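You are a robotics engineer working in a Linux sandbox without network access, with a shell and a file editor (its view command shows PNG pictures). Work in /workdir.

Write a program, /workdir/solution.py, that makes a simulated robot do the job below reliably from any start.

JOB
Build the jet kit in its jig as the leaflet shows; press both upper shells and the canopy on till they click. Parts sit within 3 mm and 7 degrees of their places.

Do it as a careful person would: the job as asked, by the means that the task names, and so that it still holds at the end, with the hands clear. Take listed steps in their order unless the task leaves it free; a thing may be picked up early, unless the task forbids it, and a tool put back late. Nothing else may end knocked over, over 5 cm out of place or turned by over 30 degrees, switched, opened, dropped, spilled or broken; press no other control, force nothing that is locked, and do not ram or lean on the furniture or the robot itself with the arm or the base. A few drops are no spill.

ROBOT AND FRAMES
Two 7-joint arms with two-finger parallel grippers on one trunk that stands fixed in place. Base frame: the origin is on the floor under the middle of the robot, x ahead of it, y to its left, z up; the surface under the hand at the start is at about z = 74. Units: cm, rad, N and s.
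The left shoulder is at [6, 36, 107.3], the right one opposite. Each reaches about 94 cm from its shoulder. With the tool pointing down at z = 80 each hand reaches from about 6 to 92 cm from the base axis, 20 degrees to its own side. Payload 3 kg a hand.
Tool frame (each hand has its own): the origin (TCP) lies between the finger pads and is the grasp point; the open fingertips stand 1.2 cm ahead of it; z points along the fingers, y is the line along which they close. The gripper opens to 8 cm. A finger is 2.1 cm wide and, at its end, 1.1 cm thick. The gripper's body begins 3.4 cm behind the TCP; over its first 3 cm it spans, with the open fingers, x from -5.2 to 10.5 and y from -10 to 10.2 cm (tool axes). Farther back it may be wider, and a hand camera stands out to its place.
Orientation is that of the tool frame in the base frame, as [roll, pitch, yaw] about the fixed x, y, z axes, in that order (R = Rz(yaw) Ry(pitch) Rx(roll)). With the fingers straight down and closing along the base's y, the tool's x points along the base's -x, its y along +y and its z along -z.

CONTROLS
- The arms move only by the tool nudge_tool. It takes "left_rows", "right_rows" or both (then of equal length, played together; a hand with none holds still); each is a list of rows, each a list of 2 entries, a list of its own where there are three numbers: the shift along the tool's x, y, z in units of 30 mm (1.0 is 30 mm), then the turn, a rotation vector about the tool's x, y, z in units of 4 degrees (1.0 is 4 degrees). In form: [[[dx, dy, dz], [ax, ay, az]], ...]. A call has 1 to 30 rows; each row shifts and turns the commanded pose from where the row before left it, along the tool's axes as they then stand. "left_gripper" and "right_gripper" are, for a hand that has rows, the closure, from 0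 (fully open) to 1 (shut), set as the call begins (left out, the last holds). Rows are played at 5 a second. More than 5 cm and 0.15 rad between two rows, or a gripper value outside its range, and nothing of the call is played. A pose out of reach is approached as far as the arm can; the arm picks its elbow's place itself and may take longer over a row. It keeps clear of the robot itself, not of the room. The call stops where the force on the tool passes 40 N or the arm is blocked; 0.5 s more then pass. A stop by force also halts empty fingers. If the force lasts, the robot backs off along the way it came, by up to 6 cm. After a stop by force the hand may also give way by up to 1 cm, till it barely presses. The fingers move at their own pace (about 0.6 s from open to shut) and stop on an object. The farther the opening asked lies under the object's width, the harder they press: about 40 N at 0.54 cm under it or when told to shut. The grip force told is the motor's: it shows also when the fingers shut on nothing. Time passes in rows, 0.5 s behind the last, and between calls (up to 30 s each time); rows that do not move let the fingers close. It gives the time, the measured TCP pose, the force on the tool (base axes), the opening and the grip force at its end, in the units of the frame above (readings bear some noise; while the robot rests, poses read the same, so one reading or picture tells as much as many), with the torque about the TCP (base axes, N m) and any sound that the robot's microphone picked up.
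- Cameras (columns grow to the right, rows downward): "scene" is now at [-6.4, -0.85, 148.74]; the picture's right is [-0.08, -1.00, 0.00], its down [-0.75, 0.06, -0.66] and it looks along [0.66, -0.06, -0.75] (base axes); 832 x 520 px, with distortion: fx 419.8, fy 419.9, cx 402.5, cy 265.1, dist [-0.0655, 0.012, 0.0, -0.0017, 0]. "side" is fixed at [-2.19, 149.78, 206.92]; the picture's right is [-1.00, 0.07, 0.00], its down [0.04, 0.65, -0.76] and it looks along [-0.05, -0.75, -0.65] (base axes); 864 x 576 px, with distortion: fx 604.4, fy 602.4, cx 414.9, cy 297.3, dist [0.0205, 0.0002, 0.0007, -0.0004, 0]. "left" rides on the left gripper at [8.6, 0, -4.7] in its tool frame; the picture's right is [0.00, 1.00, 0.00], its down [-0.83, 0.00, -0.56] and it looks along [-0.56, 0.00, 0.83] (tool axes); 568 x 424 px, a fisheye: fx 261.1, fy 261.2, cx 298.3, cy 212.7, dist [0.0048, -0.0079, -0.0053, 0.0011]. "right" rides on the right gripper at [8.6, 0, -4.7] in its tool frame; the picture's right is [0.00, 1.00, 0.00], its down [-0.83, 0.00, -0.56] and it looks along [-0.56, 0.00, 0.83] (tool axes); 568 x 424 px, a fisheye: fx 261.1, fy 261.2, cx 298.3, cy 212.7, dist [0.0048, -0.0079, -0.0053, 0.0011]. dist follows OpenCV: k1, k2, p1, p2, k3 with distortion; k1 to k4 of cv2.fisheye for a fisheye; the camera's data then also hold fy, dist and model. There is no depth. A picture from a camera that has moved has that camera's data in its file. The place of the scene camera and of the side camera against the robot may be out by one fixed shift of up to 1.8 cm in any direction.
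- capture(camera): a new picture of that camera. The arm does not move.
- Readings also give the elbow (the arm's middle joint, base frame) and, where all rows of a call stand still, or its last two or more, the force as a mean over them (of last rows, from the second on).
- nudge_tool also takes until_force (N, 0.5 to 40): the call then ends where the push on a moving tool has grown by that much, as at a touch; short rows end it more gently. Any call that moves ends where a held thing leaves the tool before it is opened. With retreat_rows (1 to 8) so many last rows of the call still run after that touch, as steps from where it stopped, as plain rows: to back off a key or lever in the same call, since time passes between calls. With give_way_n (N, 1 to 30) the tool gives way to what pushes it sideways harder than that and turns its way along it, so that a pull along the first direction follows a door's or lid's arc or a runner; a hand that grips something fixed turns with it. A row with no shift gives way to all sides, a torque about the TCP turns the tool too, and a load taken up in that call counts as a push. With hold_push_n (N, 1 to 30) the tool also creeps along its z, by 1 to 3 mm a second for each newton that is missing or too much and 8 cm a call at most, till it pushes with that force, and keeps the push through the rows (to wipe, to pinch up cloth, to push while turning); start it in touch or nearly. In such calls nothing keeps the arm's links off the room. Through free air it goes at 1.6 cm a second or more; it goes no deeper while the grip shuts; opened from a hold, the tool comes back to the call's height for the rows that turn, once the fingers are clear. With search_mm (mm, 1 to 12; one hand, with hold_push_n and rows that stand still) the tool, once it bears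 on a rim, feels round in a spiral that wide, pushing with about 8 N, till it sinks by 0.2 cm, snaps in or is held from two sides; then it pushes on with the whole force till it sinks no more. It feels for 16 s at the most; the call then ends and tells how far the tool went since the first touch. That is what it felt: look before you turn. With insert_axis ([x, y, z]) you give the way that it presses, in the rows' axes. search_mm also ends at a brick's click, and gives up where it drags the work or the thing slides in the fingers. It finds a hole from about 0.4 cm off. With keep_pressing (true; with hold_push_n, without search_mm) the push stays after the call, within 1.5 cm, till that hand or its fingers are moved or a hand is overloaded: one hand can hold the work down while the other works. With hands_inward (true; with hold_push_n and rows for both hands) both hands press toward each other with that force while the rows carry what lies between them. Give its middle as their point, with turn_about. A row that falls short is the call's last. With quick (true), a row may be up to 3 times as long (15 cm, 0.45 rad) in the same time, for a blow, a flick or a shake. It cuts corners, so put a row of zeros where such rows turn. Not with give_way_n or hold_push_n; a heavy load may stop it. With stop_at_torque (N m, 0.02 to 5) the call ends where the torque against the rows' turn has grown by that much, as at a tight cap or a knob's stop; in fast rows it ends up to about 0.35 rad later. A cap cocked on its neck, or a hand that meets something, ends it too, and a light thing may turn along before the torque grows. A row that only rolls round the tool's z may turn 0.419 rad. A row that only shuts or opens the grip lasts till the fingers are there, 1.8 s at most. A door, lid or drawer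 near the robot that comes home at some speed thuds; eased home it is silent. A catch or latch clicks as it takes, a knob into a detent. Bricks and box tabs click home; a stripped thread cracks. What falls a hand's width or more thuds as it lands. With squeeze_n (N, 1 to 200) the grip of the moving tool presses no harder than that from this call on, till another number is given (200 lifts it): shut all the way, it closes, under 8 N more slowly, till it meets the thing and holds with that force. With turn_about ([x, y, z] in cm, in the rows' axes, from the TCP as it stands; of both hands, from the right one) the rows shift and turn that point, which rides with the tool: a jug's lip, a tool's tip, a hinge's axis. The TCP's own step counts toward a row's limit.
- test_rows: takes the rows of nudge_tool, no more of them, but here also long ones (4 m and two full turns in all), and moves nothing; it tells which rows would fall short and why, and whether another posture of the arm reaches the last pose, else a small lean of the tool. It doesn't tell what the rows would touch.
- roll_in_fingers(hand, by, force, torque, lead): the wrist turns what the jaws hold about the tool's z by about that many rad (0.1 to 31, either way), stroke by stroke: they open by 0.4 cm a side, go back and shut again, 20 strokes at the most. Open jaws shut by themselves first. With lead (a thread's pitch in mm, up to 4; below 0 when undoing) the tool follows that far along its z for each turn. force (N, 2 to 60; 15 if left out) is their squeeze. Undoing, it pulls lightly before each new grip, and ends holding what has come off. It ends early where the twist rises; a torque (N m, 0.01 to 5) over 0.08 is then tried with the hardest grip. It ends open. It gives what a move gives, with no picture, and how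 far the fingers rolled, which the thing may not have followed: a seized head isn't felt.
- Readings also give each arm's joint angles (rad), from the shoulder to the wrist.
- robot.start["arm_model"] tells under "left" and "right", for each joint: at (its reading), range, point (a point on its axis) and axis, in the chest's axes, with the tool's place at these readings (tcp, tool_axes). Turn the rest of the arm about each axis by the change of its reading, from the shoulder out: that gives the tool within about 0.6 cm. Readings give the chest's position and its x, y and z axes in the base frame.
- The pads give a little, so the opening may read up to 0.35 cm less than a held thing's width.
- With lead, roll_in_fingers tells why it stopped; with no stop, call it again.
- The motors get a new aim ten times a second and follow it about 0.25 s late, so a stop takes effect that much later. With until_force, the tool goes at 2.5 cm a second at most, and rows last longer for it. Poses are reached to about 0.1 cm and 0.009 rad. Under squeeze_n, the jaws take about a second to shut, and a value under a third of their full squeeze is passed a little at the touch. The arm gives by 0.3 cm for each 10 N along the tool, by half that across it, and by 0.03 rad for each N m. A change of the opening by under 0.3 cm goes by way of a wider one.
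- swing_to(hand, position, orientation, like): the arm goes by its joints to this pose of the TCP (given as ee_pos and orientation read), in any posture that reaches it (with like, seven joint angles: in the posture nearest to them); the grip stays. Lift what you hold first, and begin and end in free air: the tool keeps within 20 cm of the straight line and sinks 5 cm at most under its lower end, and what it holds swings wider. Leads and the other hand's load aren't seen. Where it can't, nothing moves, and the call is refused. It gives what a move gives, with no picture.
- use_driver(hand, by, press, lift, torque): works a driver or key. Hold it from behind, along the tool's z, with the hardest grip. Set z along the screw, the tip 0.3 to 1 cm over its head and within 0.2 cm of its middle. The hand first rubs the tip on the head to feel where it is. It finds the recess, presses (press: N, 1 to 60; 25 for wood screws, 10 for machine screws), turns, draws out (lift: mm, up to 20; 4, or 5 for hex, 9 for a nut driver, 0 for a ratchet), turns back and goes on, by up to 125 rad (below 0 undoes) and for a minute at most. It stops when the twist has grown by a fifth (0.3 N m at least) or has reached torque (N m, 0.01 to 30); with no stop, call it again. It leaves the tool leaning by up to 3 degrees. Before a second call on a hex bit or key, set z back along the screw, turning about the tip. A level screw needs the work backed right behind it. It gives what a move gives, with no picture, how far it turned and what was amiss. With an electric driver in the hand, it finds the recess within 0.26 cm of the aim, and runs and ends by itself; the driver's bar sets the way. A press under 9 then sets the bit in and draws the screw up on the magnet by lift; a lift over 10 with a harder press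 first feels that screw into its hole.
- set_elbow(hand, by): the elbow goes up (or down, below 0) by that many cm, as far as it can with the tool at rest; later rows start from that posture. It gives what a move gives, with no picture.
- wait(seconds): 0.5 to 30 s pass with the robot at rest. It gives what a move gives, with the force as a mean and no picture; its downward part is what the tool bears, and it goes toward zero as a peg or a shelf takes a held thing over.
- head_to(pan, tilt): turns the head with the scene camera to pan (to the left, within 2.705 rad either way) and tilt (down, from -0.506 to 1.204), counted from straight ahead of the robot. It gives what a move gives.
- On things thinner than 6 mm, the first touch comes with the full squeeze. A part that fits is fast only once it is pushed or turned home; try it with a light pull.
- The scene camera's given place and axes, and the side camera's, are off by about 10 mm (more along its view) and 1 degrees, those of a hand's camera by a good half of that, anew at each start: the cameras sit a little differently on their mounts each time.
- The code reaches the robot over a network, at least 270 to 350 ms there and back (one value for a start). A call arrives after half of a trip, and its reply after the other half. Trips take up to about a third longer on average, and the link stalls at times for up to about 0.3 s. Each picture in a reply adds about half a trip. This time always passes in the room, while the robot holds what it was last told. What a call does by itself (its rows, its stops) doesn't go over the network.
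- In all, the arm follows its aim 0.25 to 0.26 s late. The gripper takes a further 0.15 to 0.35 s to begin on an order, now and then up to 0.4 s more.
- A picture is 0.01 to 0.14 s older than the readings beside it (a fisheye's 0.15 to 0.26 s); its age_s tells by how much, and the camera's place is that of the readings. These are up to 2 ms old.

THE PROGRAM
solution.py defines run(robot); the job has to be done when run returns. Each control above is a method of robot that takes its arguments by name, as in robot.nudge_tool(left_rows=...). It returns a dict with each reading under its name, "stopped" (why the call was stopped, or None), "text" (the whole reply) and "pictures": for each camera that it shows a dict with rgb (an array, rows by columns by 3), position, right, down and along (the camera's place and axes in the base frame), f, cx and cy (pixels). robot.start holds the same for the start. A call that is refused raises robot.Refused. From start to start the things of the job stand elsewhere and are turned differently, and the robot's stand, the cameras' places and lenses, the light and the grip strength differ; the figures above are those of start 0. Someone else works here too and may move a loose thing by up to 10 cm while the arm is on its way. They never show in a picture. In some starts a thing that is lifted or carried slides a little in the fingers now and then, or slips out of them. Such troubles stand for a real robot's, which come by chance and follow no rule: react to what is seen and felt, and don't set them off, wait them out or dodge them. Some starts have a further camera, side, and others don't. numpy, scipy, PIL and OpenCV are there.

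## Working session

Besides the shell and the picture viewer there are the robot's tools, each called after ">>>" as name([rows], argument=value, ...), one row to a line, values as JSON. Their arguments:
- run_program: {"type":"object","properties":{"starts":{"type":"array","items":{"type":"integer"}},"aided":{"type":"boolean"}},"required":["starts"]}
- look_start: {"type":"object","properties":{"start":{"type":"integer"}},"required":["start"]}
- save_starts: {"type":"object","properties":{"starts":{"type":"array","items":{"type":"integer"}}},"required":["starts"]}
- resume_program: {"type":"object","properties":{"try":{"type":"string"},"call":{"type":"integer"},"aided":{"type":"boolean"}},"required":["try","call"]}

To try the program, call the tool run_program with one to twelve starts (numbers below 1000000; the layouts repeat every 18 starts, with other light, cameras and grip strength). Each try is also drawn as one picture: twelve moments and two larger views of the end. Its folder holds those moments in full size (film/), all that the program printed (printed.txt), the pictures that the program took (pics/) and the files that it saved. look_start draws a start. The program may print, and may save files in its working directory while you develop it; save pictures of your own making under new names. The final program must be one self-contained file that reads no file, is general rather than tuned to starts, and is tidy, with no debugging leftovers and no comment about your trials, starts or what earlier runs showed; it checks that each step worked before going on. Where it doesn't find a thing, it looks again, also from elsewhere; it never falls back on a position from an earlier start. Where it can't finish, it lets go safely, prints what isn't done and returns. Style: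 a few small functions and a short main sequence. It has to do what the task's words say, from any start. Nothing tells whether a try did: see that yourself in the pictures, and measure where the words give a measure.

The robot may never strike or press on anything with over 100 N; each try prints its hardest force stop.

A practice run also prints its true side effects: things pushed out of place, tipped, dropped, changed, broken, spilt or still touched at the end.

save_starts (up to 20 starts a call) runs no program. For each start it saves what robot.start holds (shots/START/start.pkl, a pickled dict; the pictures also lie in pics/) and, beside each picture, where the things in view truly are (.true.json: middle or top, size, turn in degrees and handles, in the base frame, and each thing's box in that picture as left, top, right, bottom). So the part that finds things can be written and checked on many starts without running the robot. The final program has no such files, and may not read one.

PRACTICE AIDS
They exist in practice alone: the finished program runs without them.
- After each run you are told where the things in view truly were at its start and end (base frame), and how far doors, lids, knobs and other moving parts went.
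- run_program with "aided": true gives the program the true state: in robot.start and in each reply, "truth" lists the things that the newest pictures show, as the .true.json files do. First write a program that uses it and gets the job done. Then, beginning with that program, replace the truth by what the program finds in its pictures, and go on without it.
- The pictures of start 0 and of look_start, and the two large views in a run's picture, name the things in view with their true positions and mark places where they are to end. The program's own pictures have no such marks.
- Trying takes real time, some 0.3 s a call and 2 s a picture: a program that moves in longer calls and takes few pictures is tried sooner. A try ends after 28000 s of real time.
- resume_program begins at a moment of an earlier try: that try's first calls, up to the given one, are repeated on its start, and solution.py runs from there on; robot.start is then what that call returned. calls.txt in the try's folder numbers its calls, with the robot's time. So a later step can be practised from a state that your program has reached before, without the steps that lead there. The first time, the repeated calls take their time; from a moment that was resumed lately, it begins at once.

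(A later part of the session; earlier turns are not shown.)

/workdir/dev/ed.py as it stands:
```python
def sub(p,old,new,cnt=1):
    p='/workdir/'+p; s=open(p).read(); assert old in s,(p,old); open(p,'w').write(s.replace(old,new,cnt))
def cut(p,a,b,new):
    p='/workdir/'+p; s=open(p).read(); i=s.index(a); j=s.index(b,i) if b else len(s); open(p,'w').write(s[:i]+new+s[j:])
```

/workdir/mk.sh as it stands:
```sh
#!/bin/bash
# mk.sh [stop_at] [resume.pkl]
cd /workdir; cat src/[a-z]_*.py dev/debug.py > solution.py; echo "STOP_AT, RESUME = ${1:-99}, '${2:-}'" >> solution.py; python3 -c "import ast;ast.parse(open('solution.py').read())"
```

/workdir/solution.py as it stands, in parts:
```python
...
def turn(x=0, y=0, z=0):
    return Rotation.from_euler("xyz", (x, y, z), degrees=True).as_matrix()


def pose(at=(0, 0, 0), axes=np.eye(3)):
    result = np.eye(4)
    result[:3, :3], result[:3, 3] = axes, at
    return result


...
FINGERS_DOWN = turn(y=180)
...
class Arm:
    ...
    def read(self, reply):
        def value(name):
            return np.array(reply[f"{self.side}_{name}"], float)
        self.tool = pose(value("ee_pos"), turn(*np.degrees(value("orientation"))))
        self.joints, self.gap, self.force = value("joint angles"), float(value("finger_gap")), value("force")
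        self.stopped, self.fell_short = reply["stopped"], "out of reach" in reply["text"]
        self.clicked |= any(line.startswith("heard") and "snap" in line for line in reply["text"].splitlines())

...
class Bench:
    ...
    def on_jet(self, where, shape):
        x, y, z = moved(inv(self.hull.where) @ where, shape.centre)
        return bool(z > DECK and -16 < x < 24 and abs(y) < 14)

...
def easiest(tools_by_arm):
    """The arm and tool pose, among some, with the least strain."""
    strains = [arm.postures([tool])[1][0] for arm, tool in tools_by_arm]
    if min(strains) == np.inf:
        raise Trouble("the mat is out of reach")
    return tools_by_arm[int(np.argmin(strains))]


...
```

```bash
cd /workdir; cat src/j_plan.py src/k_act.py
```

```text
# ---------------------------------------------------------------- choosing grips and places

@dataclass
class Plan:
    """An arm and a grip that take a part from a start to a goal, and the shift from there to where its last stroke begins."""
    arm: Arm
    grip: Grip
    start: np.ndarray
    goal: np.ndarray
    stroke: np.ndarray
    cost: float = 0

    def stations(self):
        taken, left = self.start @ self.grip.tool, self.goal @ self.grip.tool
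        return [taken, left, shifted(left, self.stroke), shifted(taken, 5 * UP), shifted(left, self.stroke + 3 * UP)]


def families(kind, start, goal):
    """The grips, in lists of like ones, with which the tool points down both at a start and at a goal."""
    for same, pinch, lean in itertools.product(symmetries(kind), PINCHES[kind], range(0, 360, 6)):
        downward = -np.array([(start @ same)[2, :3], goal[2, :3]]) @ pinch.axes(lean)[:, 2]
        if downward.min() > .45:
            for family in grips(kind, pinch, lean):
                yield start @ same, family, 4 * (1 - downward).sum()


def tightness(bench, plan, clouds):
    """A cost for the lack of room round the hand at both ends of a plan; infinite where it does not fit."""
    (taken, left, begun, *_), width, cost = plan.stations(), plan.grip.width, 0
    for tool, cloud, play, least in ((left, clouds[1], 0, .08), (taken, clouds[0], LEAST_PLAY, .12), (begun, clouds[1], 0, .1),
                                     (left, clouds[1], LEAST_PLAY, 0)):
        room = bench.room(tool, hand_boxes(width, width + play), cloud, .6)
        if room < least:
            return np.inf
        cost += .2 / (room + .05) - .2 / .65
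    return cost


def best_plan(bench, thing, start, goal, stroke=UP):
    """The easiest way to take a thing from one pose to another in one grip, or None."""
    choices, plans = list(families(thing.kind, start, goal)), []
    for arm in bench.arms if choices else ():
        stations = [Plan(arm, family[0], begin, goal, stroke).stations() for begin, family, _ in choices]
        strains = arm.postures(np.reshape(stations, (-1, 4, 4)))[1].reshape(len(choices), -1).max(1)
        plans += [Plan(arm, grip, begin, goal, stroke, strain + leaning + grip.cost)
                  for strain, (begin, family, leaning) in zip(strains, choices) if strain < np.inf for grip in family]
    cloud, best, least = bench.obstacles(thing), None, np.inf
    offsets = [cloud - moved(end, PINCHES[thing.kind][0].middle) for end in (start, goal)]
    clouds = [cloud[(norm(offset, axis=1) < 20) & (offset[:, 2] > -2.5 - norm(offset, axis=1) / 3)] for offset in offsets]
    for plan in sorted(plans, key=lambda plan: plan.cost):
        if plan.cost < least:
            plan.cost += tightness(bench, plan, clouds)
        if plan.cost < least and np.isfinite(plan.arm.postures(plan.stations())[1]).all():
            best, least = plan, plan.cost
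    return best


def fitting_plan(bench, thing, start, step):
    goal = bench.place(step)
    return best_plan(bench, thing, start, goal, -goal[:3, :3] @ step.way * (step.depth + 1))


def open_places(bench, thing, start, rest):
    """Poses on the mat where a part can lie in a rest, clear of other things and of the jet to be; the handiest first."""
    taken = np.vstack([other.cloud for other in bench.known(thing)]
                      + [moved(bench.place(step), SHAPES[step.kind].cloud) for step in LEAFLET if "wing" not in step.kind])
    origin, size = MAT_CORNERS[0] - 12, (np.ptp(MAT_CORNERS, axis=0) + 24) / CELL
    free = within(MAT_CORNERS, origin + CELL * lattice(*map(np.arange, size)), -3).astype(np.uint8)
    free[tuple(np.clip((moved(inv(bench.mat), taken)[:, :2] - origin) / CELL, 0, size - 1).astype(int).T)] = 0
    room, now, found = cv2.distanceTransform(free, cv2.DIST_L2, 3) * CELL, inv(bench.mat) @ start, []
    spots = lattice(*(np.arange(low + 2, high - 1.9) for low, high in MAT_CORNERS.T), [0]).reshape(-1, 3)
    handy = moved(inv(bench.mat), (55, 0, 75))
    rest = shifted(rest, -moved(rest, thing.shape.centre) * (1, 1, 0))
    corners = moved(rest, thing.shape.corners)
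    heading = Rotation.from_matrix(now[:3, :3] @ rest[:3, :3].T).as_quat()
    for yaw in range(-180, 180, 30):
        axes = turn(z=yaw + np.degrees(2 * np.arctan2(heading[2], heading[3])))
        outline = spread_out(moved(rest, thing.shape.edges), 80) @ axes.T
        least = room[tuple((((spots[:, None] + outline)[..., :2] - origin) / CELL).astype(int).T)].min(0)
        least *= within(MAT_CORNERS, spots[:, None] + corners[corners[:, 2] < .2] @ axes.T, .6).all(1)
        costs = (2 / np.clip(least, .1, 4) + abs(yaw) / 150 + norm(spots - handy, axis=1) / 20
                 + norm(spots - moved(now, thing.shape.centre), axis=1) / 25)
        for _ in range(4):
            best = np.where(least > .8, costs, np.inf).argmin()
            if least[best] > .8:
                found.append((costs[best], bench.mat @ pose(spots[best], axes) @ rest))
            least[norm(spots - spots[best], axis=1) < 8] = 0
    return [where for _, where in sorted(found, key=lambda entry: entry[0])]


def interim_plan(bench, thing, start, step, moves=3):
    """The first of a few moves that leave a part on the mat so that it can be fitted from there, or None."""
    if not best_plan(bench, thing, start, start) or not fitting_plan(bench, thing, bench.place(step), step):
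        return None
    upright, *others = rests(thing.kind)
    tries = [(upright, tilt) for tilt in ((0, 8, 16) if start[2, 2] < .7 else (0,)) if start[2, 2] > -.5]
    if start[2, 2] < .7 and moves > 1:
        tries += [(rest, 12) for rest in others if rest[2, 2] > start[2, 2] + .5]
        tries += [(max(others, key=lambda rest: rest[2, :3] @ start[2, :3]), 0)]
    for rest, tilt in tries:
        found = []
        for goal in open_places(bench, thing, start, rest)[:24]:
            plan = len(found) < (4 if rest is upright else 1) and best_plan(bench, thing, start, tipped_back(thing, start, goal, tilt))
            sequel = plan and (fitting_plan(bench, thing, goal, step) if rest is upright else
                               interim_plan(bench, thing, goal, step, moves - 1))
            if sequel:
                plan.cost += sequel.cost + norm(goal[:3, 3] - start[:3, 3]) / 20
                found.append(plan)
        if found:
            return min(found, key=lambda plan: plan.cost)
    return None


def tipped_back(thing, start, goal, angle):
    """A resting pose tipped a little toward the way that the thing lies now, so that the hand has less far to turn."""
    axis = unit(np.cross(goal[:3, :3] @ start[2, :3], UP))
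    tipped = pose(goal[:3, 3], Rotation.from_rotvec(np.radians(angle) * axis).as_matrix() @ goal[:3, :3])
    return shifted(tipped, UP * (moved(goal, thing.shape.corners)[:, 2].min() - moved(tipped, thing.shape.corners)[:, 2].min()))


# ---------------------------------------------------------------- handling parts

def widest_opening(bench, thing, tool, width, plays):
    """The widest of some openings for which the fingers have room."""
    cloud = bench.obstacles(thing)
    rooms = [bench.room(tool, hand_boxes(width, width + play), cloud, .35) for play in plays]
    return min(width + plays[int(np.argmax(np.array(rooms) > rooms[-1] - .03))], FULL_OPENING)


def grasp(bench, thing, plan):
    """Bring the open fingers round a thing and close them on it."""
    arm, width, tool = plan.arm, plan.grip.width, plan.start @ plan.grip.tool
    opening = widest_opening(bench, thing, tool, width, (2, 1.5, 1.1, LEAST_PLAY))
    depth = FINGERTIP - moved(inv(tool), thing.cloud[norm(thing.cloud - tool[:3, 3], axis=1) < 4])[:, 2].min() + .5
    bench.travel(arm, tool @ pose((0, 0, -depth - 1.5)), opening=opening)
    arm.home_in(tool @ pose((0, 0, -depth)))
    if arm.feel(tool[:3, 2] * depth, 5, .3) and (tool - arm.tool)[:3, 3] @ tool[:3, 2] > .25:
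        raise Trouble(f"the fingers met something on their way round the {thing.kind}")
    if not arm.stopped:
        arm.home_in(tool)
    arm.set_fingers(0, squeeze_n=SQUEEZE)
    note("gap", thing.kind, round(arm.gap - width, 2), arm.force, difference(tool, arm.tool))
    if not max(width - (1 if thing.kind == "canopy" else .5), .12) < arm.gap < width + .3:
        arm.set_fingers(opening)
        raise Trouble(f"the fingers did not close on the {thing.kind}")


def pick(bench, thing, plan):
    """Take a part up."""
    arm = plan.arm
    grasp(bench, thing, plan)
    error = difference(plan.start @ plan.grip.tool, arm.tool) * (1, 0, 1, 0, 1, 0)
    arm.load, arm.held, arm.plan, arm.imprint = thing, inv(plan.grip.tool @ twist(error)), plan, None
    take_imprint(bench, arm)
    offset = (plan.goal - plan.start)[:3, 3]
    if arm.feel(plan.stroke + offset if norm(offset) < norm(plan.stroke) else 3 * UP, 10, .5) or not still_holds(arm):
        raise Trouble(f"the {thing.kind} did not come up")


def still_holds(arm):
    return arm.gap > max(arm.plan.grip.width - 1.1, .4 * arm.plan.grip.width)


def release(bench, arm):
    """Open the fingers as far as there is room, and draw the hand clear."""
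    thing, width = arm.load, arm.gap
    thing.where, arm.load = arm.tool @ arm.held, None
    arm.set_fingers(widest_opening(bench, thing, arm.tool, width + .1, (1.4, .9, .6, .35)))
    raised = shifted(arm.aim, 1.2 * UP)
    arm.follow(between(arm.aim, raised, 3) + between(raised, raised @ pose((0, 0, -3)), 3))


def put_down(bench, arm, goal):
    """Carry the held part to a pose, lower it till it touches, and let it go."""
    bench.travel(arm, shifted(goal, 1.2 * UP) @ inv(arm.held))
    if not arm.feel(-2 * UP, 2, .12):
        raise Trouble(f"the {arm.load.kind} found nothing to stand on")
    release(bench, arm)


def rub(arm, centre, way, size, heading, force=4):
    """Press along a way and rub in a loop beside a point, so that a part that stands on a rim slips in."""
    axis, off = way @ arm.tool[:3, :3], moved(inv(arm.tool), centre)
    first = Rotation.from_rotvec(heading * axis).apply(unit(np.cross(axis, (.6, .8, 0) if abs(axis[2]) > .5 else (0, 0, 1))))
    turns = np.linspace(0, np.pi, 11)[1:, None]
    arm.lean(way, force, off - axis * (off @ axis) + size * (np.sin(2 * turns) * first + np.sin(turns) * np.cross(axis, first)))


def ease_in(arm, step, place, size):
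    """Feel the held part into its place; a shell or the canopy is pressed till it clicks. True once it is home."""
    way, goal, heard = place[:3, :3] @ step.way, place @ inv(arm.held), len(arm.sounds)
    stride, beyond = (.12, .5) if step.way[2] else (.06, .25)

    def short():
        return (goal - arm.tool)[:3, 3] @ way

    def pushed_home():
        arm.feel(way * max(short() + beyond, stride), 3, stride)
        note("touch", step.kind, difference(place, arm.tool @ arm.held), arm.force)
        if step.clicks and short() < .33 and "snap" not in arm.sounds[heard:]:
            arm.feel(way * .9, 12, .1)
            note("press", step.kind, difference(place, arm.tool @ arm.held), arm.force)
        if not still_holds(arm):
            raise Trouble(f"the {step.kind} slipped out of the fingers")
        return "snap" in arm.sounds[heard:] and short() < .33 if step.clicks else short() < min(.15, .45 * step.depth)

    def settled_home():
        arm.lean(way, 4, np.zeros((7, 3)), give_way_n=1)
        note("settle", difference(place, arm.tool @ arm.held), arm.force)
        return pushed_home()

    arm.home_in(shifted(goal, -way * (step.depth + .3)), arm.load.shape.radius)
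    for count, heading in enumerate(np.radians((0, 180, 90, 270)) + 9 * size):
        if pushed_home() or settled_home():
            return True
        if step.way[2] or short() > step.depth - .8:
            rub(arm, goal[:3, 3], way, size + .03 * (count + 1), heading)
            note("rub", difference(place, arm.tool @ arm.held), arm.force)
    return pushed_home() or settled_home()


def insert(bench, plan, step):
    """Carry the held part to its place, put it in and let go; if it will not go in, the place is measured anew."""
    arm = plan.arm
    bench.travel(arm, shifted(plan.goal, plan.stroke + .5 * UP) @ inv(arm.held))
    for count, size in enumerate((.1, .2)):
        picture = arm.picture()
        track_held(arm, picture)
        if count:
            before = bench.place(step)
            measure_fitted(bench, bench.host(step), [picture], .15)
            note("host", difference(before, bench.place(step)))
        if ease_in(arm, step, bench.place(step), size):
            return release(bench, arm)
        arm.glide(shifted(arm.aim, unit(plan.stroke) * norm(plan.stroke + (plan.goal - arm.tool @ arm.held)[:3, 3])), .4)
    raise Trouble(f"the {step.kind} does not go in")


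def press(bench, thing, size):
    """Press a shell or the canopy down with shut fingers, rubbing in a loop of some size."""
    above = thing.where @ pose(PRESS_POINTS[thing.kind]) @ pose((0, 0, FINGERTIP + 1))
    arm, tool = bench.easiest([above @ pose(axes=turn(z=yaw) @ turn(y=lean) @ FINGERS_DOWN)
                               for yaw in (0, 180) for lean in (0,)], 0)
    bench.travel(arm, tool, opening=0)
    arm.home_in(tool)
    arm.feel(-1.6 * UP, 10, .08)
    note("pressed", thing.kind, difference(tool, arm.tool), bench.sounds)
    if size:
        rub(arm, tool[:3, 3], -UP, size, 0, 8)
    arm.glide(shifted(arm.aim, 3 * UP), 1)


def press_latches(bench):
    """Press the fitted shells and canopy till, going by the snaps and pops heard, all of them are latched."""
    things = [thing for thing in bench.parts if thing.step and thing.step.clicks]
    for size in (0, .12, .25):
        heard = len(bench.sounds)
        for thing in things:
            press(bench, thing, size)
        if "pop" not in bench.sounds[heard:] and bench.sounds.count("snap") - bench.sounds.count("pop") >= len(things):
            break
    else:
        print("A shell or the canopy was not heard to click in again.")
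    bench.sounds[:] = ["snap"] * len(things)


def put_back(bench, arm):
    """Lay the held part down where it came from or, if that was on the jet, in an open place."""
    thing, start = arm.load, arm.plan.start
    places = open_places(bench, thing, arm.plan.goal, rests(thing.kind)[0]) if bench.on_jet(start, thing.shape) else [start]
    boxes, cloud = hand_boxes(arm.gap, arm.gap + .4), bench.obstacles(thing)
    tools = [place @ inv(arm.held) for place in places]
    put_down(bench, arm, next((place for place, tool, strain in zip(places, tools, arm.postures(tools)[1])
                               if strain < np.inf and bench.room(tool, boxes, cloud, .3) > .05), start))


def recover(bench):
    """After a mishap: put back what a hand still holds, note where a lost part fell, and take the hands away."""
    for arm in bench.arms:
        arm.play([STILL] * 2)
        low = arm.tool[2, 3] < bench.mat[2, 3] + 12
        if low or arm.load:
            bench.doubt = arm.tool[:3, 3] * (1, 1, 0) + bench.mat[2, 3] * UP
            arm.mishaps.append(arm.tool)
        if arm.load and arm.imprint and still_holds(arm):
            try:
                put_back(bench, arm)
            except Trouble as trouble:
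                print(f"Letting go here: {trouble}.")
                arm.feel(-12 * UP, 3, .3)
        if arm.load:
            thing, arm.load = arm.load, None
            thing.where = arm.tool @ arm.held
            if not bench.on_jet(thing.where, thing.shape):
                thing.where = shifted(thing.where, UP * (bench.ground(thing.centre) - thing.cloud[:, 2].min()))
        if low:
            arm.set_fingers(min(arm.gap + .8, FULL_OPENING))
            arm.glide(arm.aim @ pose((0, 0, -4)), 1)
        bench.park(arm)
```

```bash
cd /workdir; cat src/m_main.py dev/debug.py; cat /tmp/t2.py; cat lg
```

```text
# ---------------------------------------------------------------- making room

def move(bench, thing, plan):
    pick(bench, thing, plan)
    put_down(bench, plan.arm, plan.goal)


def set_aside(bench, thing):
    """Move a loose part to an open place on the mat; False if no hand can."""
    locate(bench, thing)
    plan = interim_plan(bench, thing, thing.where, next(step for step in LEAFLET if step.kind == thing.kind))
    note("aside", thing.kind, plan)
    if plan:
        move(bench, thing, plan)
    return bool(plan)


def lying_under(bench, step):
    """The loose parts that lie under the place of a part that stands out from the hull."""
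    outline = KDTree(moved(bench.place(step), SHAPES[step.kind].cloud)[:, :2])
    return [thing for thing in bench.loose() if thing.kind != step.kind and not bench.on_jet(thing.where, thing.shape)
            and outline.query(thing.cloud[:, :2])[0].min() < .4 and thing.cloud[:, 2].max() > bench.mat[2, 3] + DECK - .5]


def jet_is_far(bench):
    """Whether the far wing would be beyond the reach of an upright hand."""
    step = next(step for step in LEAFLET if step.kind == "starboard wing")
    spot = moved(bench.place(step) @ pose(-np.array(step.way) * (step.depth + 1)), PINCHES[step.kind][0].middle)
    return min(norm((spot - arm.shoulder)[:2]) for arm in bench.arms) > 84.5


def drag_mat(bench, arm, distance):
    """Slide the mat along its y axis with a hand that has a hold on it, and measure where it has got to."""
    begun = arm.tool
    arm.feel(bench.mat[:3, 1] * distance, 30, .5)
    bench.shift_mat(shifted(bench.mat, (arm.tool - begun)[:3, 3] * (1, 1, 0)))
    note("dragged", difference(begun, arm.tool), arm.force)


def pull_mat(bench):
    """Draw the mat nearer by the hull's empty spar socket, once the parts in its way lie on it."""
    if bench.pulled or any(thing.step for thing in bench.parts if thing.kind == "spar"):
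        raise Trouble("no grip takes the part to its place")
    swept = np.array([MAT_CORNERS[0] - (.5, MAT_PULL), (MAT_CORNERS[1, 0] + .5, MAT_CORNERS[0, 1] + MAT_PULL)])
    for thing in bench.loose():
        if not bench.rides_on_mat(thing) and within(swept, moved(inv(bench.mat), thing.cloud)).any():
            if not set_aside(bench, thing):
                raise Trouble(f"the {thing.kind} lies in the mat's way")
    look_at_jet(bench, moved(bench.hull.where, SPAR_SOCKET), 13)
    arm, tool = bench.easiest([bench.hull.where @ pose(SPAR_SOCKET, turn(z=yaw) @ FINGERS_DOWN) for yaw in (0, 180)], 3.9)
    grasp(bench, bench.hull, Plan(arm, Grip(inv(bench.hull.where) @ tool, 3.23, 0), bench.hull.where, bench.hull.where, UP))
    drag_mat(bench, arm, -MAT_PULL)
    arm.set_fingers(arm.gap + 1.5)
    arm.glide(shifted(arm.aim, 3 * UP), 1)
    look_at_jet(bench, moved(bench.hull.where, SPAR_SOCKET), 22)
    bench.pulled = norm((bench.mat - bench.table)[:3, 3]) > .7 * MAT_PULL


def push_mat_back(bench):
    """Slide the mat back to where it lay, with two fingertips against its near edge."""
    for _ in range(3):
        distance = -moved(inv(bench.table), bench.mat[:3, 3])[1]
        if distance < 1:
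            return
        beside = (5, MAT_CORNERS[0, 1] - 2.2, FINGERTIP + .35 - MAT_THICKNESS)
        arm, tool = bench.easiest([bench.mat @ pose(beside, turn(x=5) @ turn(z=yaw) @ FINGERS_DOWN) for yaw in (-90, 90)], FULL_OPENING)
        bench.travel(arm, shifted(tool, 6 * UP), opening=FULL_OPENING)
        if not arm.feel(-6 * UP, 4, .5) and arm.feel(2 * bench.mat[:3, 1], 3):
            drag_mat(bench, arm, distance)
        arm.glide(shifted(arm.aim, -1.5 * bench.mat[:3, 1]), 1)
        arm.glide(shifted(arm.aim, 7 * UP), 2)
        look_at_jet(bench, moved(bench.hull.where, SPAR_SOCKET), 24)
    print("The mat is not quite back in its place.")


# ---------------------------------------------------------------- the job

def attempt(bench, thing, step):
    """One move toward fitting a part; True once it is seen to sit in its place."""
    if bench.doubt is not None:
        point, bench.doubt = bench.doubt, None
        review(bench, point)
    if "pop" in bench.sounds:
        press_latches(bench)
    if step.kind == "tailplane" and not bench.pulled and jet_is_far(bench):
        pull_mat(bench)
    for other in lying_under(bench, step):
        if not set_aside(bench, other):
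            pull_mat(bench)
            return False
    if step.host == "spar" and not bench.on_jet(thing.where, thing.shape):
        sight_spar(bench, step)
    locate(bench, thing)
    if not step.clicks and is_home(bench, step, thing.where):
        return True
    plan = fitting_plan(bench, thing, thing.where, step)
    if plan:
        note("plan", plan)
        pick(bench, thing, plan)
        insert(bench, plan, step)
        return inspect(bench, thing, step)
    plan = interim_plan(bench, thing, thing.where, step)
    note("via", plan)
    if plan:
        move(bench, thing, plan)
    else:
        pull_mat(bench)
    return False


def fit(bench, step):
    """Fit the part of a step; of like parts, the one that lies nearest to its place."""
    if any(thing.step is step for thing in bench.parts):
        return
    spare = [thing for thing in bench.parts if thing.kind == step.kind and not thing.step]
    thing = min(spare, key=lambda thing: np.inf if thing.where is None else norm(thing.centre - bench.place(step)[:3, 3]))
    for _ in range(8):
        try:
            if attempt(bench, thing, step):
                thing.step = step
                for arm in bench.arms:
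                    arm.mishaps.clear()
                return
        except Trouble as trouble:
            if thing.where is None:
                raise
            print(f"The {step.kind} needs another try: {trouble}.")
            recover(bench)
    raise Trouble(f"the {step.kind} could not be fitted")


def audit(bench, steps):
    """Look over the jet and count the parts of some steps that no longer sit right as loose; True if all do."""
    pictures = [picture for x in (-6, 13) for picture in look_at_jet(bench, moved(bench.hull.where, (x, 0, 4)), 16)]
    shaken = [thing for thing in bench.parts
              if thing.step in steps and not thing.step.clicks and not seen_home(bench, thing, thing.step, pictures)]
    for thing in shaken:
        print(f"The {thing.kind} needs a closer look.")
        thing.step = None
    return not shaken


def build(bench, steps):
    for _ in range(2):
        for step in steps:
            fit(bench, step)
        press_latches(bench)
        if audit(bench, steps):
            return
    for step in steps:
        fit(bench, step)


def run(robot):
    bench = Bench(robot)
    try:
        survey(bench)
        build(bench, INSIDE)
        build(bench, OUTSIDE)
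        print("The jet is built.")
    except Trouble as trouble:
        missing = [thing.kind for thing in bench.parts if not thing.step]
        print(f"Stopped: {trouble}. Not fitted: {', '.join(missing) or 'nothing'}.")
    push_mat_back(bench)
    for arm in bench.arms:
        bench.park(arm)


# ---- development only
import pickle, time, os
np.set_printoptions(precision=2, suppress=True, linewidth=200)
DBG = dict(calls=0, pics=0, truth=None, bench=None, t=0)
def fmt(x):
    if isinstance(x, Match): return f"q{x.quality:.2f}"
    if isinstance(x, Plan):
        a, g = x.stations()[:2]; f = lambda T: f"{np.degrees(np.arccos(-T[2,2])):.0f}"
        return f"{x.arm.side} w{x.grip.width:.1f} tcp{x.grip.tool[:3,3]} lean{f(a)}/{f(g)} c{x.cost:.1f} from{moved(inv(DBG['bench'].mat),x.start[:3,3]).round(1)}"
    if isinstance(x, np.ndarray) and x.shape == (6,): return "[" + " ".join(f"{v:.2f}" for v in x[:3]) + "|" + " ".join(f"{v:.1f}" for v in np.degrees(x[3:])) + "]"
    if isinstance(x, np.ndarray) and x.shape == (3,): return "(" + " ".join(f"{v:.1f}" for v in x) + ")"
    if isinstance(x, float): return f"{x:.2f}"
    return str(x)
_print = print
def note(*a):
    with open('notes.txt', 'a') as f: _print(f"{DBG['calls']}", *map(fmt, a), file=f)
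def print(*a): note('!!', *a); _print(*a, flush=True)
SKIP = ()
class Spy:
    def __init__(s, r): s.r = r; s.start = r.start; s.Refused = r.Refused
    def __getattr__(s, n):
        f = getattr(s.r, n)
        def g(**k):
            r = f(**k); DBG['calls'] += 1
            if n == 'capture': DBG['pics'] += 1
            if r.get('truth'): DBG['truth'] = r['truth']
            t = r['text']
            if n != 'capture':
                sd = [s for s in ('left', 'right') if s + '_rows' in k or k.get('hand') == s] or ['left']; s_ = sd[0]
                with open('replies.txt', 'a') as o: _print(DBG['calls'], r.get('time_s'), n[:5], s_[0], len(k.get(s_ + '_rows', [])), {a: (round(b, 2) if isinstance(b, float) else b) for a, b in k.items() if isinstance(b, (int, float))}, r.get(s_ + '_ee_pos'), r.get(s_ + '_mean force') or r.get(s_ + '_force'), r.get(s_ + '_moment'), r.get(s_ + '_finger_gap'), '|', ' '.join(l for l in t.splitlines() if not l.startswith(('left_', 'right_', 'left joints allow', 'right joints allow', 'stops so far', 'chest', 'head pan', 'time_s', 'truth')))[:260], file=o)
            if 'heard' in t: note('HEARD', [l for l in t.splitlines() if 'heard' in l])
            if 'out of reach' in t: note('SHORT', [l for l in t.splitlines() if 'out of reach' in l][0][-110:])
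            if r.get('stopped') and 'until_force' not in k: note('STOP', n, r['stopped'], t.split('time_s')[0][:300])
            return r
        return g
def freeze(b):
    arms = [{k: v for k, v in vars(a).items() if k not in ('robot', 'load', 'plan', 'imprint')} for a in b.arms]
    th = lambda t: (t.kind, t.where, LEAFLET.index(t.step) if t.step else None)
    return dict(arms=arms, mat=b.mat, table=b.table, things=[th(t) for t in [b.fixtures, b.hull, *b.parts]], calls=DBG['calls'], sounds=list(b.sounds), extra=dict(pulled=b.pulled))
def thaw(robot, d):
    b = _Bench.__new__(_Bench); b.robot = robot; b.arms = []; b.doubt = None; b.sounds = list(d.get('sounds', []))
    for a in d['arms']:
        o = Arm.__new__(Arm); o.__dict__.update(dict(mishaps=[]) | a, robot=robot, sounds=b.sounds, load=None, plan=None, imprint=None); b.arms.append(o)
    b.mat, b.table = d['mat'], d['table']; vars(b).update(d.get('extra', dict(pulled=False)))
    b.fixtures, b.hull, *b.parts = [Thing(k, w, None if i is None else LEAFLET[i]) for k, w, i in d['things']]
    DBG['calls'] = d['calls']
    for a in b.arms: a.play([STILL] * 2); a.aim = a.tool
    return b
_fit, _survey, _run, _Bench, _sits, _picture = fit, survey, run, Bench, inspect, Arm.picture
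TRUE = {'nose ballast': 'ballast', 'cockpit tub': 'tub', 'ejection seat': 'seat', 'air intake': 'intake', 'spar carrier': 'spar', 'jet engine': 'engine',
        'exhaust nozzle': 'nozzle', 'tail fin': 'fin', 'starboard kit wing': 'starboard wing', 'port kit wing': 'port wing'}
def true_offset(thing, where=None):
    where = thing.where if where is None else where
    c = moved(where, (thing.shape.corners.min(0) + thing.shape.corners.max(0)) / 2)
    T = [t for t in DBG['truth'] or [] if TRUE.get(t['name'], t['name']) == thing.kind]
    if not T: return ''
    t = min(T, key=lambda t: norm(np.array(t['centre']) - c))
    dy = (t['yaw'] - np.degrees(np.arctan2(where[1, 0], where[0, 0])) + 180) % 360 - 180
    return f"TRUE{where[:3,:3].T @ (np.array(t['centre']) - c)} dyaw{dy:.0f} tilt{t['tilt']}/{np.degrees(np.arccos(min(1, where[2,2]))):.0f}"
def picture(arm):
    p = _picture(arm); b = DBG['bench']
    pickle.dump(dict(pic={k: v for k, v in vars(p).items() if k not in ('arm',)}, side=arm.side, state=freeze(b), held=arm.held, truth=DBG['truth'], load=arm.load and b.parts.index(arm.load)), open(f"p{DBG['calls']:04d}.pkl", 'wb'))
    if arm.load and DBG['truth']: note('  inhand', true_offset(arm.load, p.tool @ arm.held))
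    return p
Arm.picture = picture
def inspect(b, thing, step):
    ok = _sits(b, thing, step); note('=>', 'OK' if ok else 'NOT', step.kind, true_offset(thing, b.place(step)), f"cpu{time.process_time():.0f} real{time.time()-DBG['t']:.0f}"); return ok
_locate = locate
def locate(b, thing):
    _locate(b, thing); note('  located', true_offset(thing))
def fit(b, step):
    i = LEAFLET.index(step)
    if any(t.step is step for t in b.parts): return
    if i >= STOP_AT: raise Trouble('dev stop')
    if i in SKIP: return
    pickle.dump(freeze(b), open(f's{i:02d}.pkl', 'wb')); note('---', i, step.kind); _fit(b, step)
def survey(b):
    if RESUME: return
    _survey(b); note('mat', b.mat[:3, 3].round(2).tolist(), difference(b.mat, b.hull.where), 'missing', [t.kind for t in b.parts if t.where is None])
def run(robot):
    global Bench
    DBG['t'] = time.time(); robot = Spy(robot)
    b = DBG['bench'] = thaw(robot, pickle.load(open(RESUME, 'rb'))) if RESUME else _Bench(robot)
    Bench = lambda r: b
    try: _run(robot)
    finally: note('end', f"rss{__import__('resource').getrusage(0).ru_maxrss//1024} pics{DBG['pics']} cpu{time.process_time():.0f} real{time.time()-DBG['t']:.0f}")
exec(open('/workdir/dev/lab.py').read())
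for r in map(int,sys.argv[1:]):
    b=fake_bench(r,pickle.load(open(f'/tmp/found{r}.pkl','rb'))); t0=time.time(); o=f'== {r%18} {OFFS[r%18]}'
    for t in b.parts:
        if t.kind in('ballast','tub') and t.where[2,2]<.8: t.where=pose(t.centre*(1,1,0)+UP*b.ground(t.centre),turn(z=rpy(t.where)[2]))
    for st in LEAFLET:
        t=next(t for t in b.parts if t.kind==st.kind and not t.step)
        if st.kind=='tailplane':
            rs=next(t for t in b.parts if t.kind=='rear shell'); ss=next(s for s in LEAFLET if s.kind=='rear shell'); t1=time.time(); p=interim_plan(b,rs,rs.where,ss)
            o+=f' | ASIDE {time.time()-t1:.0f}s '+(describe(b,p)+f' {(inv(b.mat)@p.goal)[:2,3].round(1)} {rpy(inv(b.mat)@p.goal)[2]:.0f}' if p else 'NONE')
            if p: rs.where=p.goal
        t1=time.time(); p=fitting_plan(b,t,t.where,st)
        if p is None:
            q=interim_plan(b,t,t.where,st); o+=f' | {st.kind} @{moved(inv(b.mat),t.centre).round()} VIA {time.time()-t1:.0f}s '+(describe(b,q) if q else 'NONE')
        else:
            cl=b.obstacles(t); rm=min(b.room(T,hand_boxes(p.grip.width,p.grip.width+pl),cl,.6) for T,pl in zip(p.stations(),(.7,.25,0)))
            if len(sys.argv)==2 or rm<.16 or p.stations()[0][2,2]>-.9: o+=f' | {st.kind} {describe(b,p)} r{rm:.2f}'
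        t.where=b.place(st); t.step=st
    print(o,f'{time.time()-t0:.0f}s',flush=True)
#!/bin/bash
# lg run from to
for d in runs/$1*; do f=$d/notes.txt; [ -f $f ] || f=$d/printed.txt
awk -v a=${2:-0} -v b=${3:-99999} '$1 ~ /^[0-9]+$/ {n=$1} n>=a && n<=b' $f | grep -v -E "${4:-misfit|^[0-9]+ (close|found)|located $|inhand $}" | cut -c1-125; done
```

```bash
cd /workdir; export OMP_NUM_THREADS=1; ls /tmp/found*.pkl; (timeout 500 python3 /tmp/t2.py 18 19 21 22 24 > /tmp/o1.txt 2>&1 &); timeout 500 python3 /tmp/t2.py 25 27 28 31 35 > /tmp/o2.txt 2>&1; sleep 20; cat /tmp/o1.txt /tmp/o2.txt | cut -c1-700
```

```text
/tmp/found18.pkl
/tmp/found19.pkl
/tmp/found21.pkl
/tmp/found22.pkl
/tmp/found24.pkl
/tmp/found25.pkl
/tmp/found27.pkl
/tmp/found28.pkl
/tmp/found31.pkl
/tmp/found35.pkl
== 0 (0, 0) | ASIDE 1s r w2.3 c0.8 lean1/0 [-19.7  -3.6] -30 | canopy @[-39. -16.  -0.] VIA 18s l w6.6 c2.7 lean0/6 | nozzle r w2.2 c1.8 lean36/36 r0.47 | nozzle r w2.2 c1.8 lean36/36 r0.00 55s
== 1 (10, 10) | seat @[23.  5.  2.] VIA 6s r w1.4 c0.8 lean1/0 | ASIDE 0s NONE | tailplane @[-38.  13.   0.] VIA 2s l w2.4 c2.4 lean20/24 | rear shell @[11. 12.  2.] VIA 0s NONE | nozzle r w2.2 c1.8 lean36/36 r0.47 | nozzle r w2.2 c1.8 lean36/36 r0.00 | starboard wing @[42.  5.  2.] VIA 1s NONE 26s
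== 3 (-15, 5) | intake @[-10. -19.  -0.] VIA 21s r w4.5 c2.4 lean2/1 | ASIDE 1s r w2.3 c1.1 lean12/12 [23.9 -0.4] -24 | nozzle l w2.3 c1.3 lean26/26 r0.23 | nozzle r w2.2 c1.8 lean36/36 r0.00 47s
== 4 (-10, 15) | ASIDE 1s l w2.3 c0.8 lean1/0 [-6.8 12. ] -0 | nozzle l w2.2 c1.8 lean36/36 r0.47 | nozzle r w2.2 c1.8 lean36/36 r0.00 32s
== 7 (-10, 0) | ballast @[-3.  6.  1.] VIA 25s l w1.5 c1.0 lean0/0 | ASIDE 1s r w2.3 c0.8 lean1/0 [-2.  11.7] -155 | nozzle r w2.2 c1.8 lean36/36 r0.47 | nozzle r w2.2 c1.8 lean36/36 r0.00 60s
== 9 (10, 0) | intake @[-13.   8.   1.] VIA 2s l w4.5 c2.1 lean12/12 | intake l w4.5 c2.7 lean49/42 r0.25 | ASIDE 0s NONE | tailplane @[-39.  13.   0.] VIA 2s l w2.4 c2.4 lean8/24 | rear shell @[12. 12.  2.] VIA 0s NONE | canopy @[-16.  15.   1.] VIA 0s NONE | nozzle r w2.2 c1.8 lean36/36 r0.47 | nozzle r w2.2 c1.8 lean36/36 r0.00 | starboard wing @[42.  5.  2.] VIA 1s NONE 21s
== 10 (-20, 10) | ASIDE 1s r w2.3 c0.8 lean1/0 [-16.8  11.6] -4 | front shell l w3.9 c1.1 lean30/30 r0.57 | nozzle l w2.2 c1.8 lean36/36 r0.47 | nozzle l w2.2 c1.8 lean37/37 r0.05 25s
== 13 (-20, 15) | ballast @[ 15. -14.   1.] VIA 17s r w1.5 c0.8 lean0/0 | ASIDE 1s r w2.3 c0.8 lean1/0 [-19.7  -3.6] -30 | nozzle l w2.2 c1.8 lean36/36 r0.47 | nozzle l w2.2 c1.8 lean36/36 r0.00 45s
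== 17 (10, 0) | seat @[-17.  17.   1.] VIA 0s NONE | intake @[-5. 13.  1.] VIA 0s NONE | ASIDE 0s NONE | tailplane @[-42.   6.  -0.] VIA 3s l w2.4 c0.8 lean2/6 | rear shell @[11. 11.  2.] VIA 0s NONE | nozzle r w2.2 c1.8 lean36/36 r0.47 | nozzle r w2.2 c1.8 lean36/36 r0.00 | starboard wing @[42.  5.  2.] VIA 1s NONE 20s
```

```bash
cd /workdir; python3 - <<'E'
exec(open('dev/ed.py').read())
sub('src/m_main.py','''    if step.host == "spar" and not bench.on_jet(thing.where, thing.shape):
        sight_spar''','''    if step.host == "spar":
        sight_spar''')
sub('src/k_act.py','''    arm, tool = bench.easiest([above @ pose(axes=turn(z=yaw) @ turn(y=lean) @ FINGERS_DOWN)
                               for yaw in (0, 180) for lean in (0,)], 0)''','''    arm, tool = bench.easiest([above @ pose(axes=turn(z=yaw) @ FINGERS_DOWN) for yaw in range(0, 360, 90)], 0)''')
E
./mk.sh; echo "SKIP = range(8)" >> solution.py
```

```text
(no output)
```

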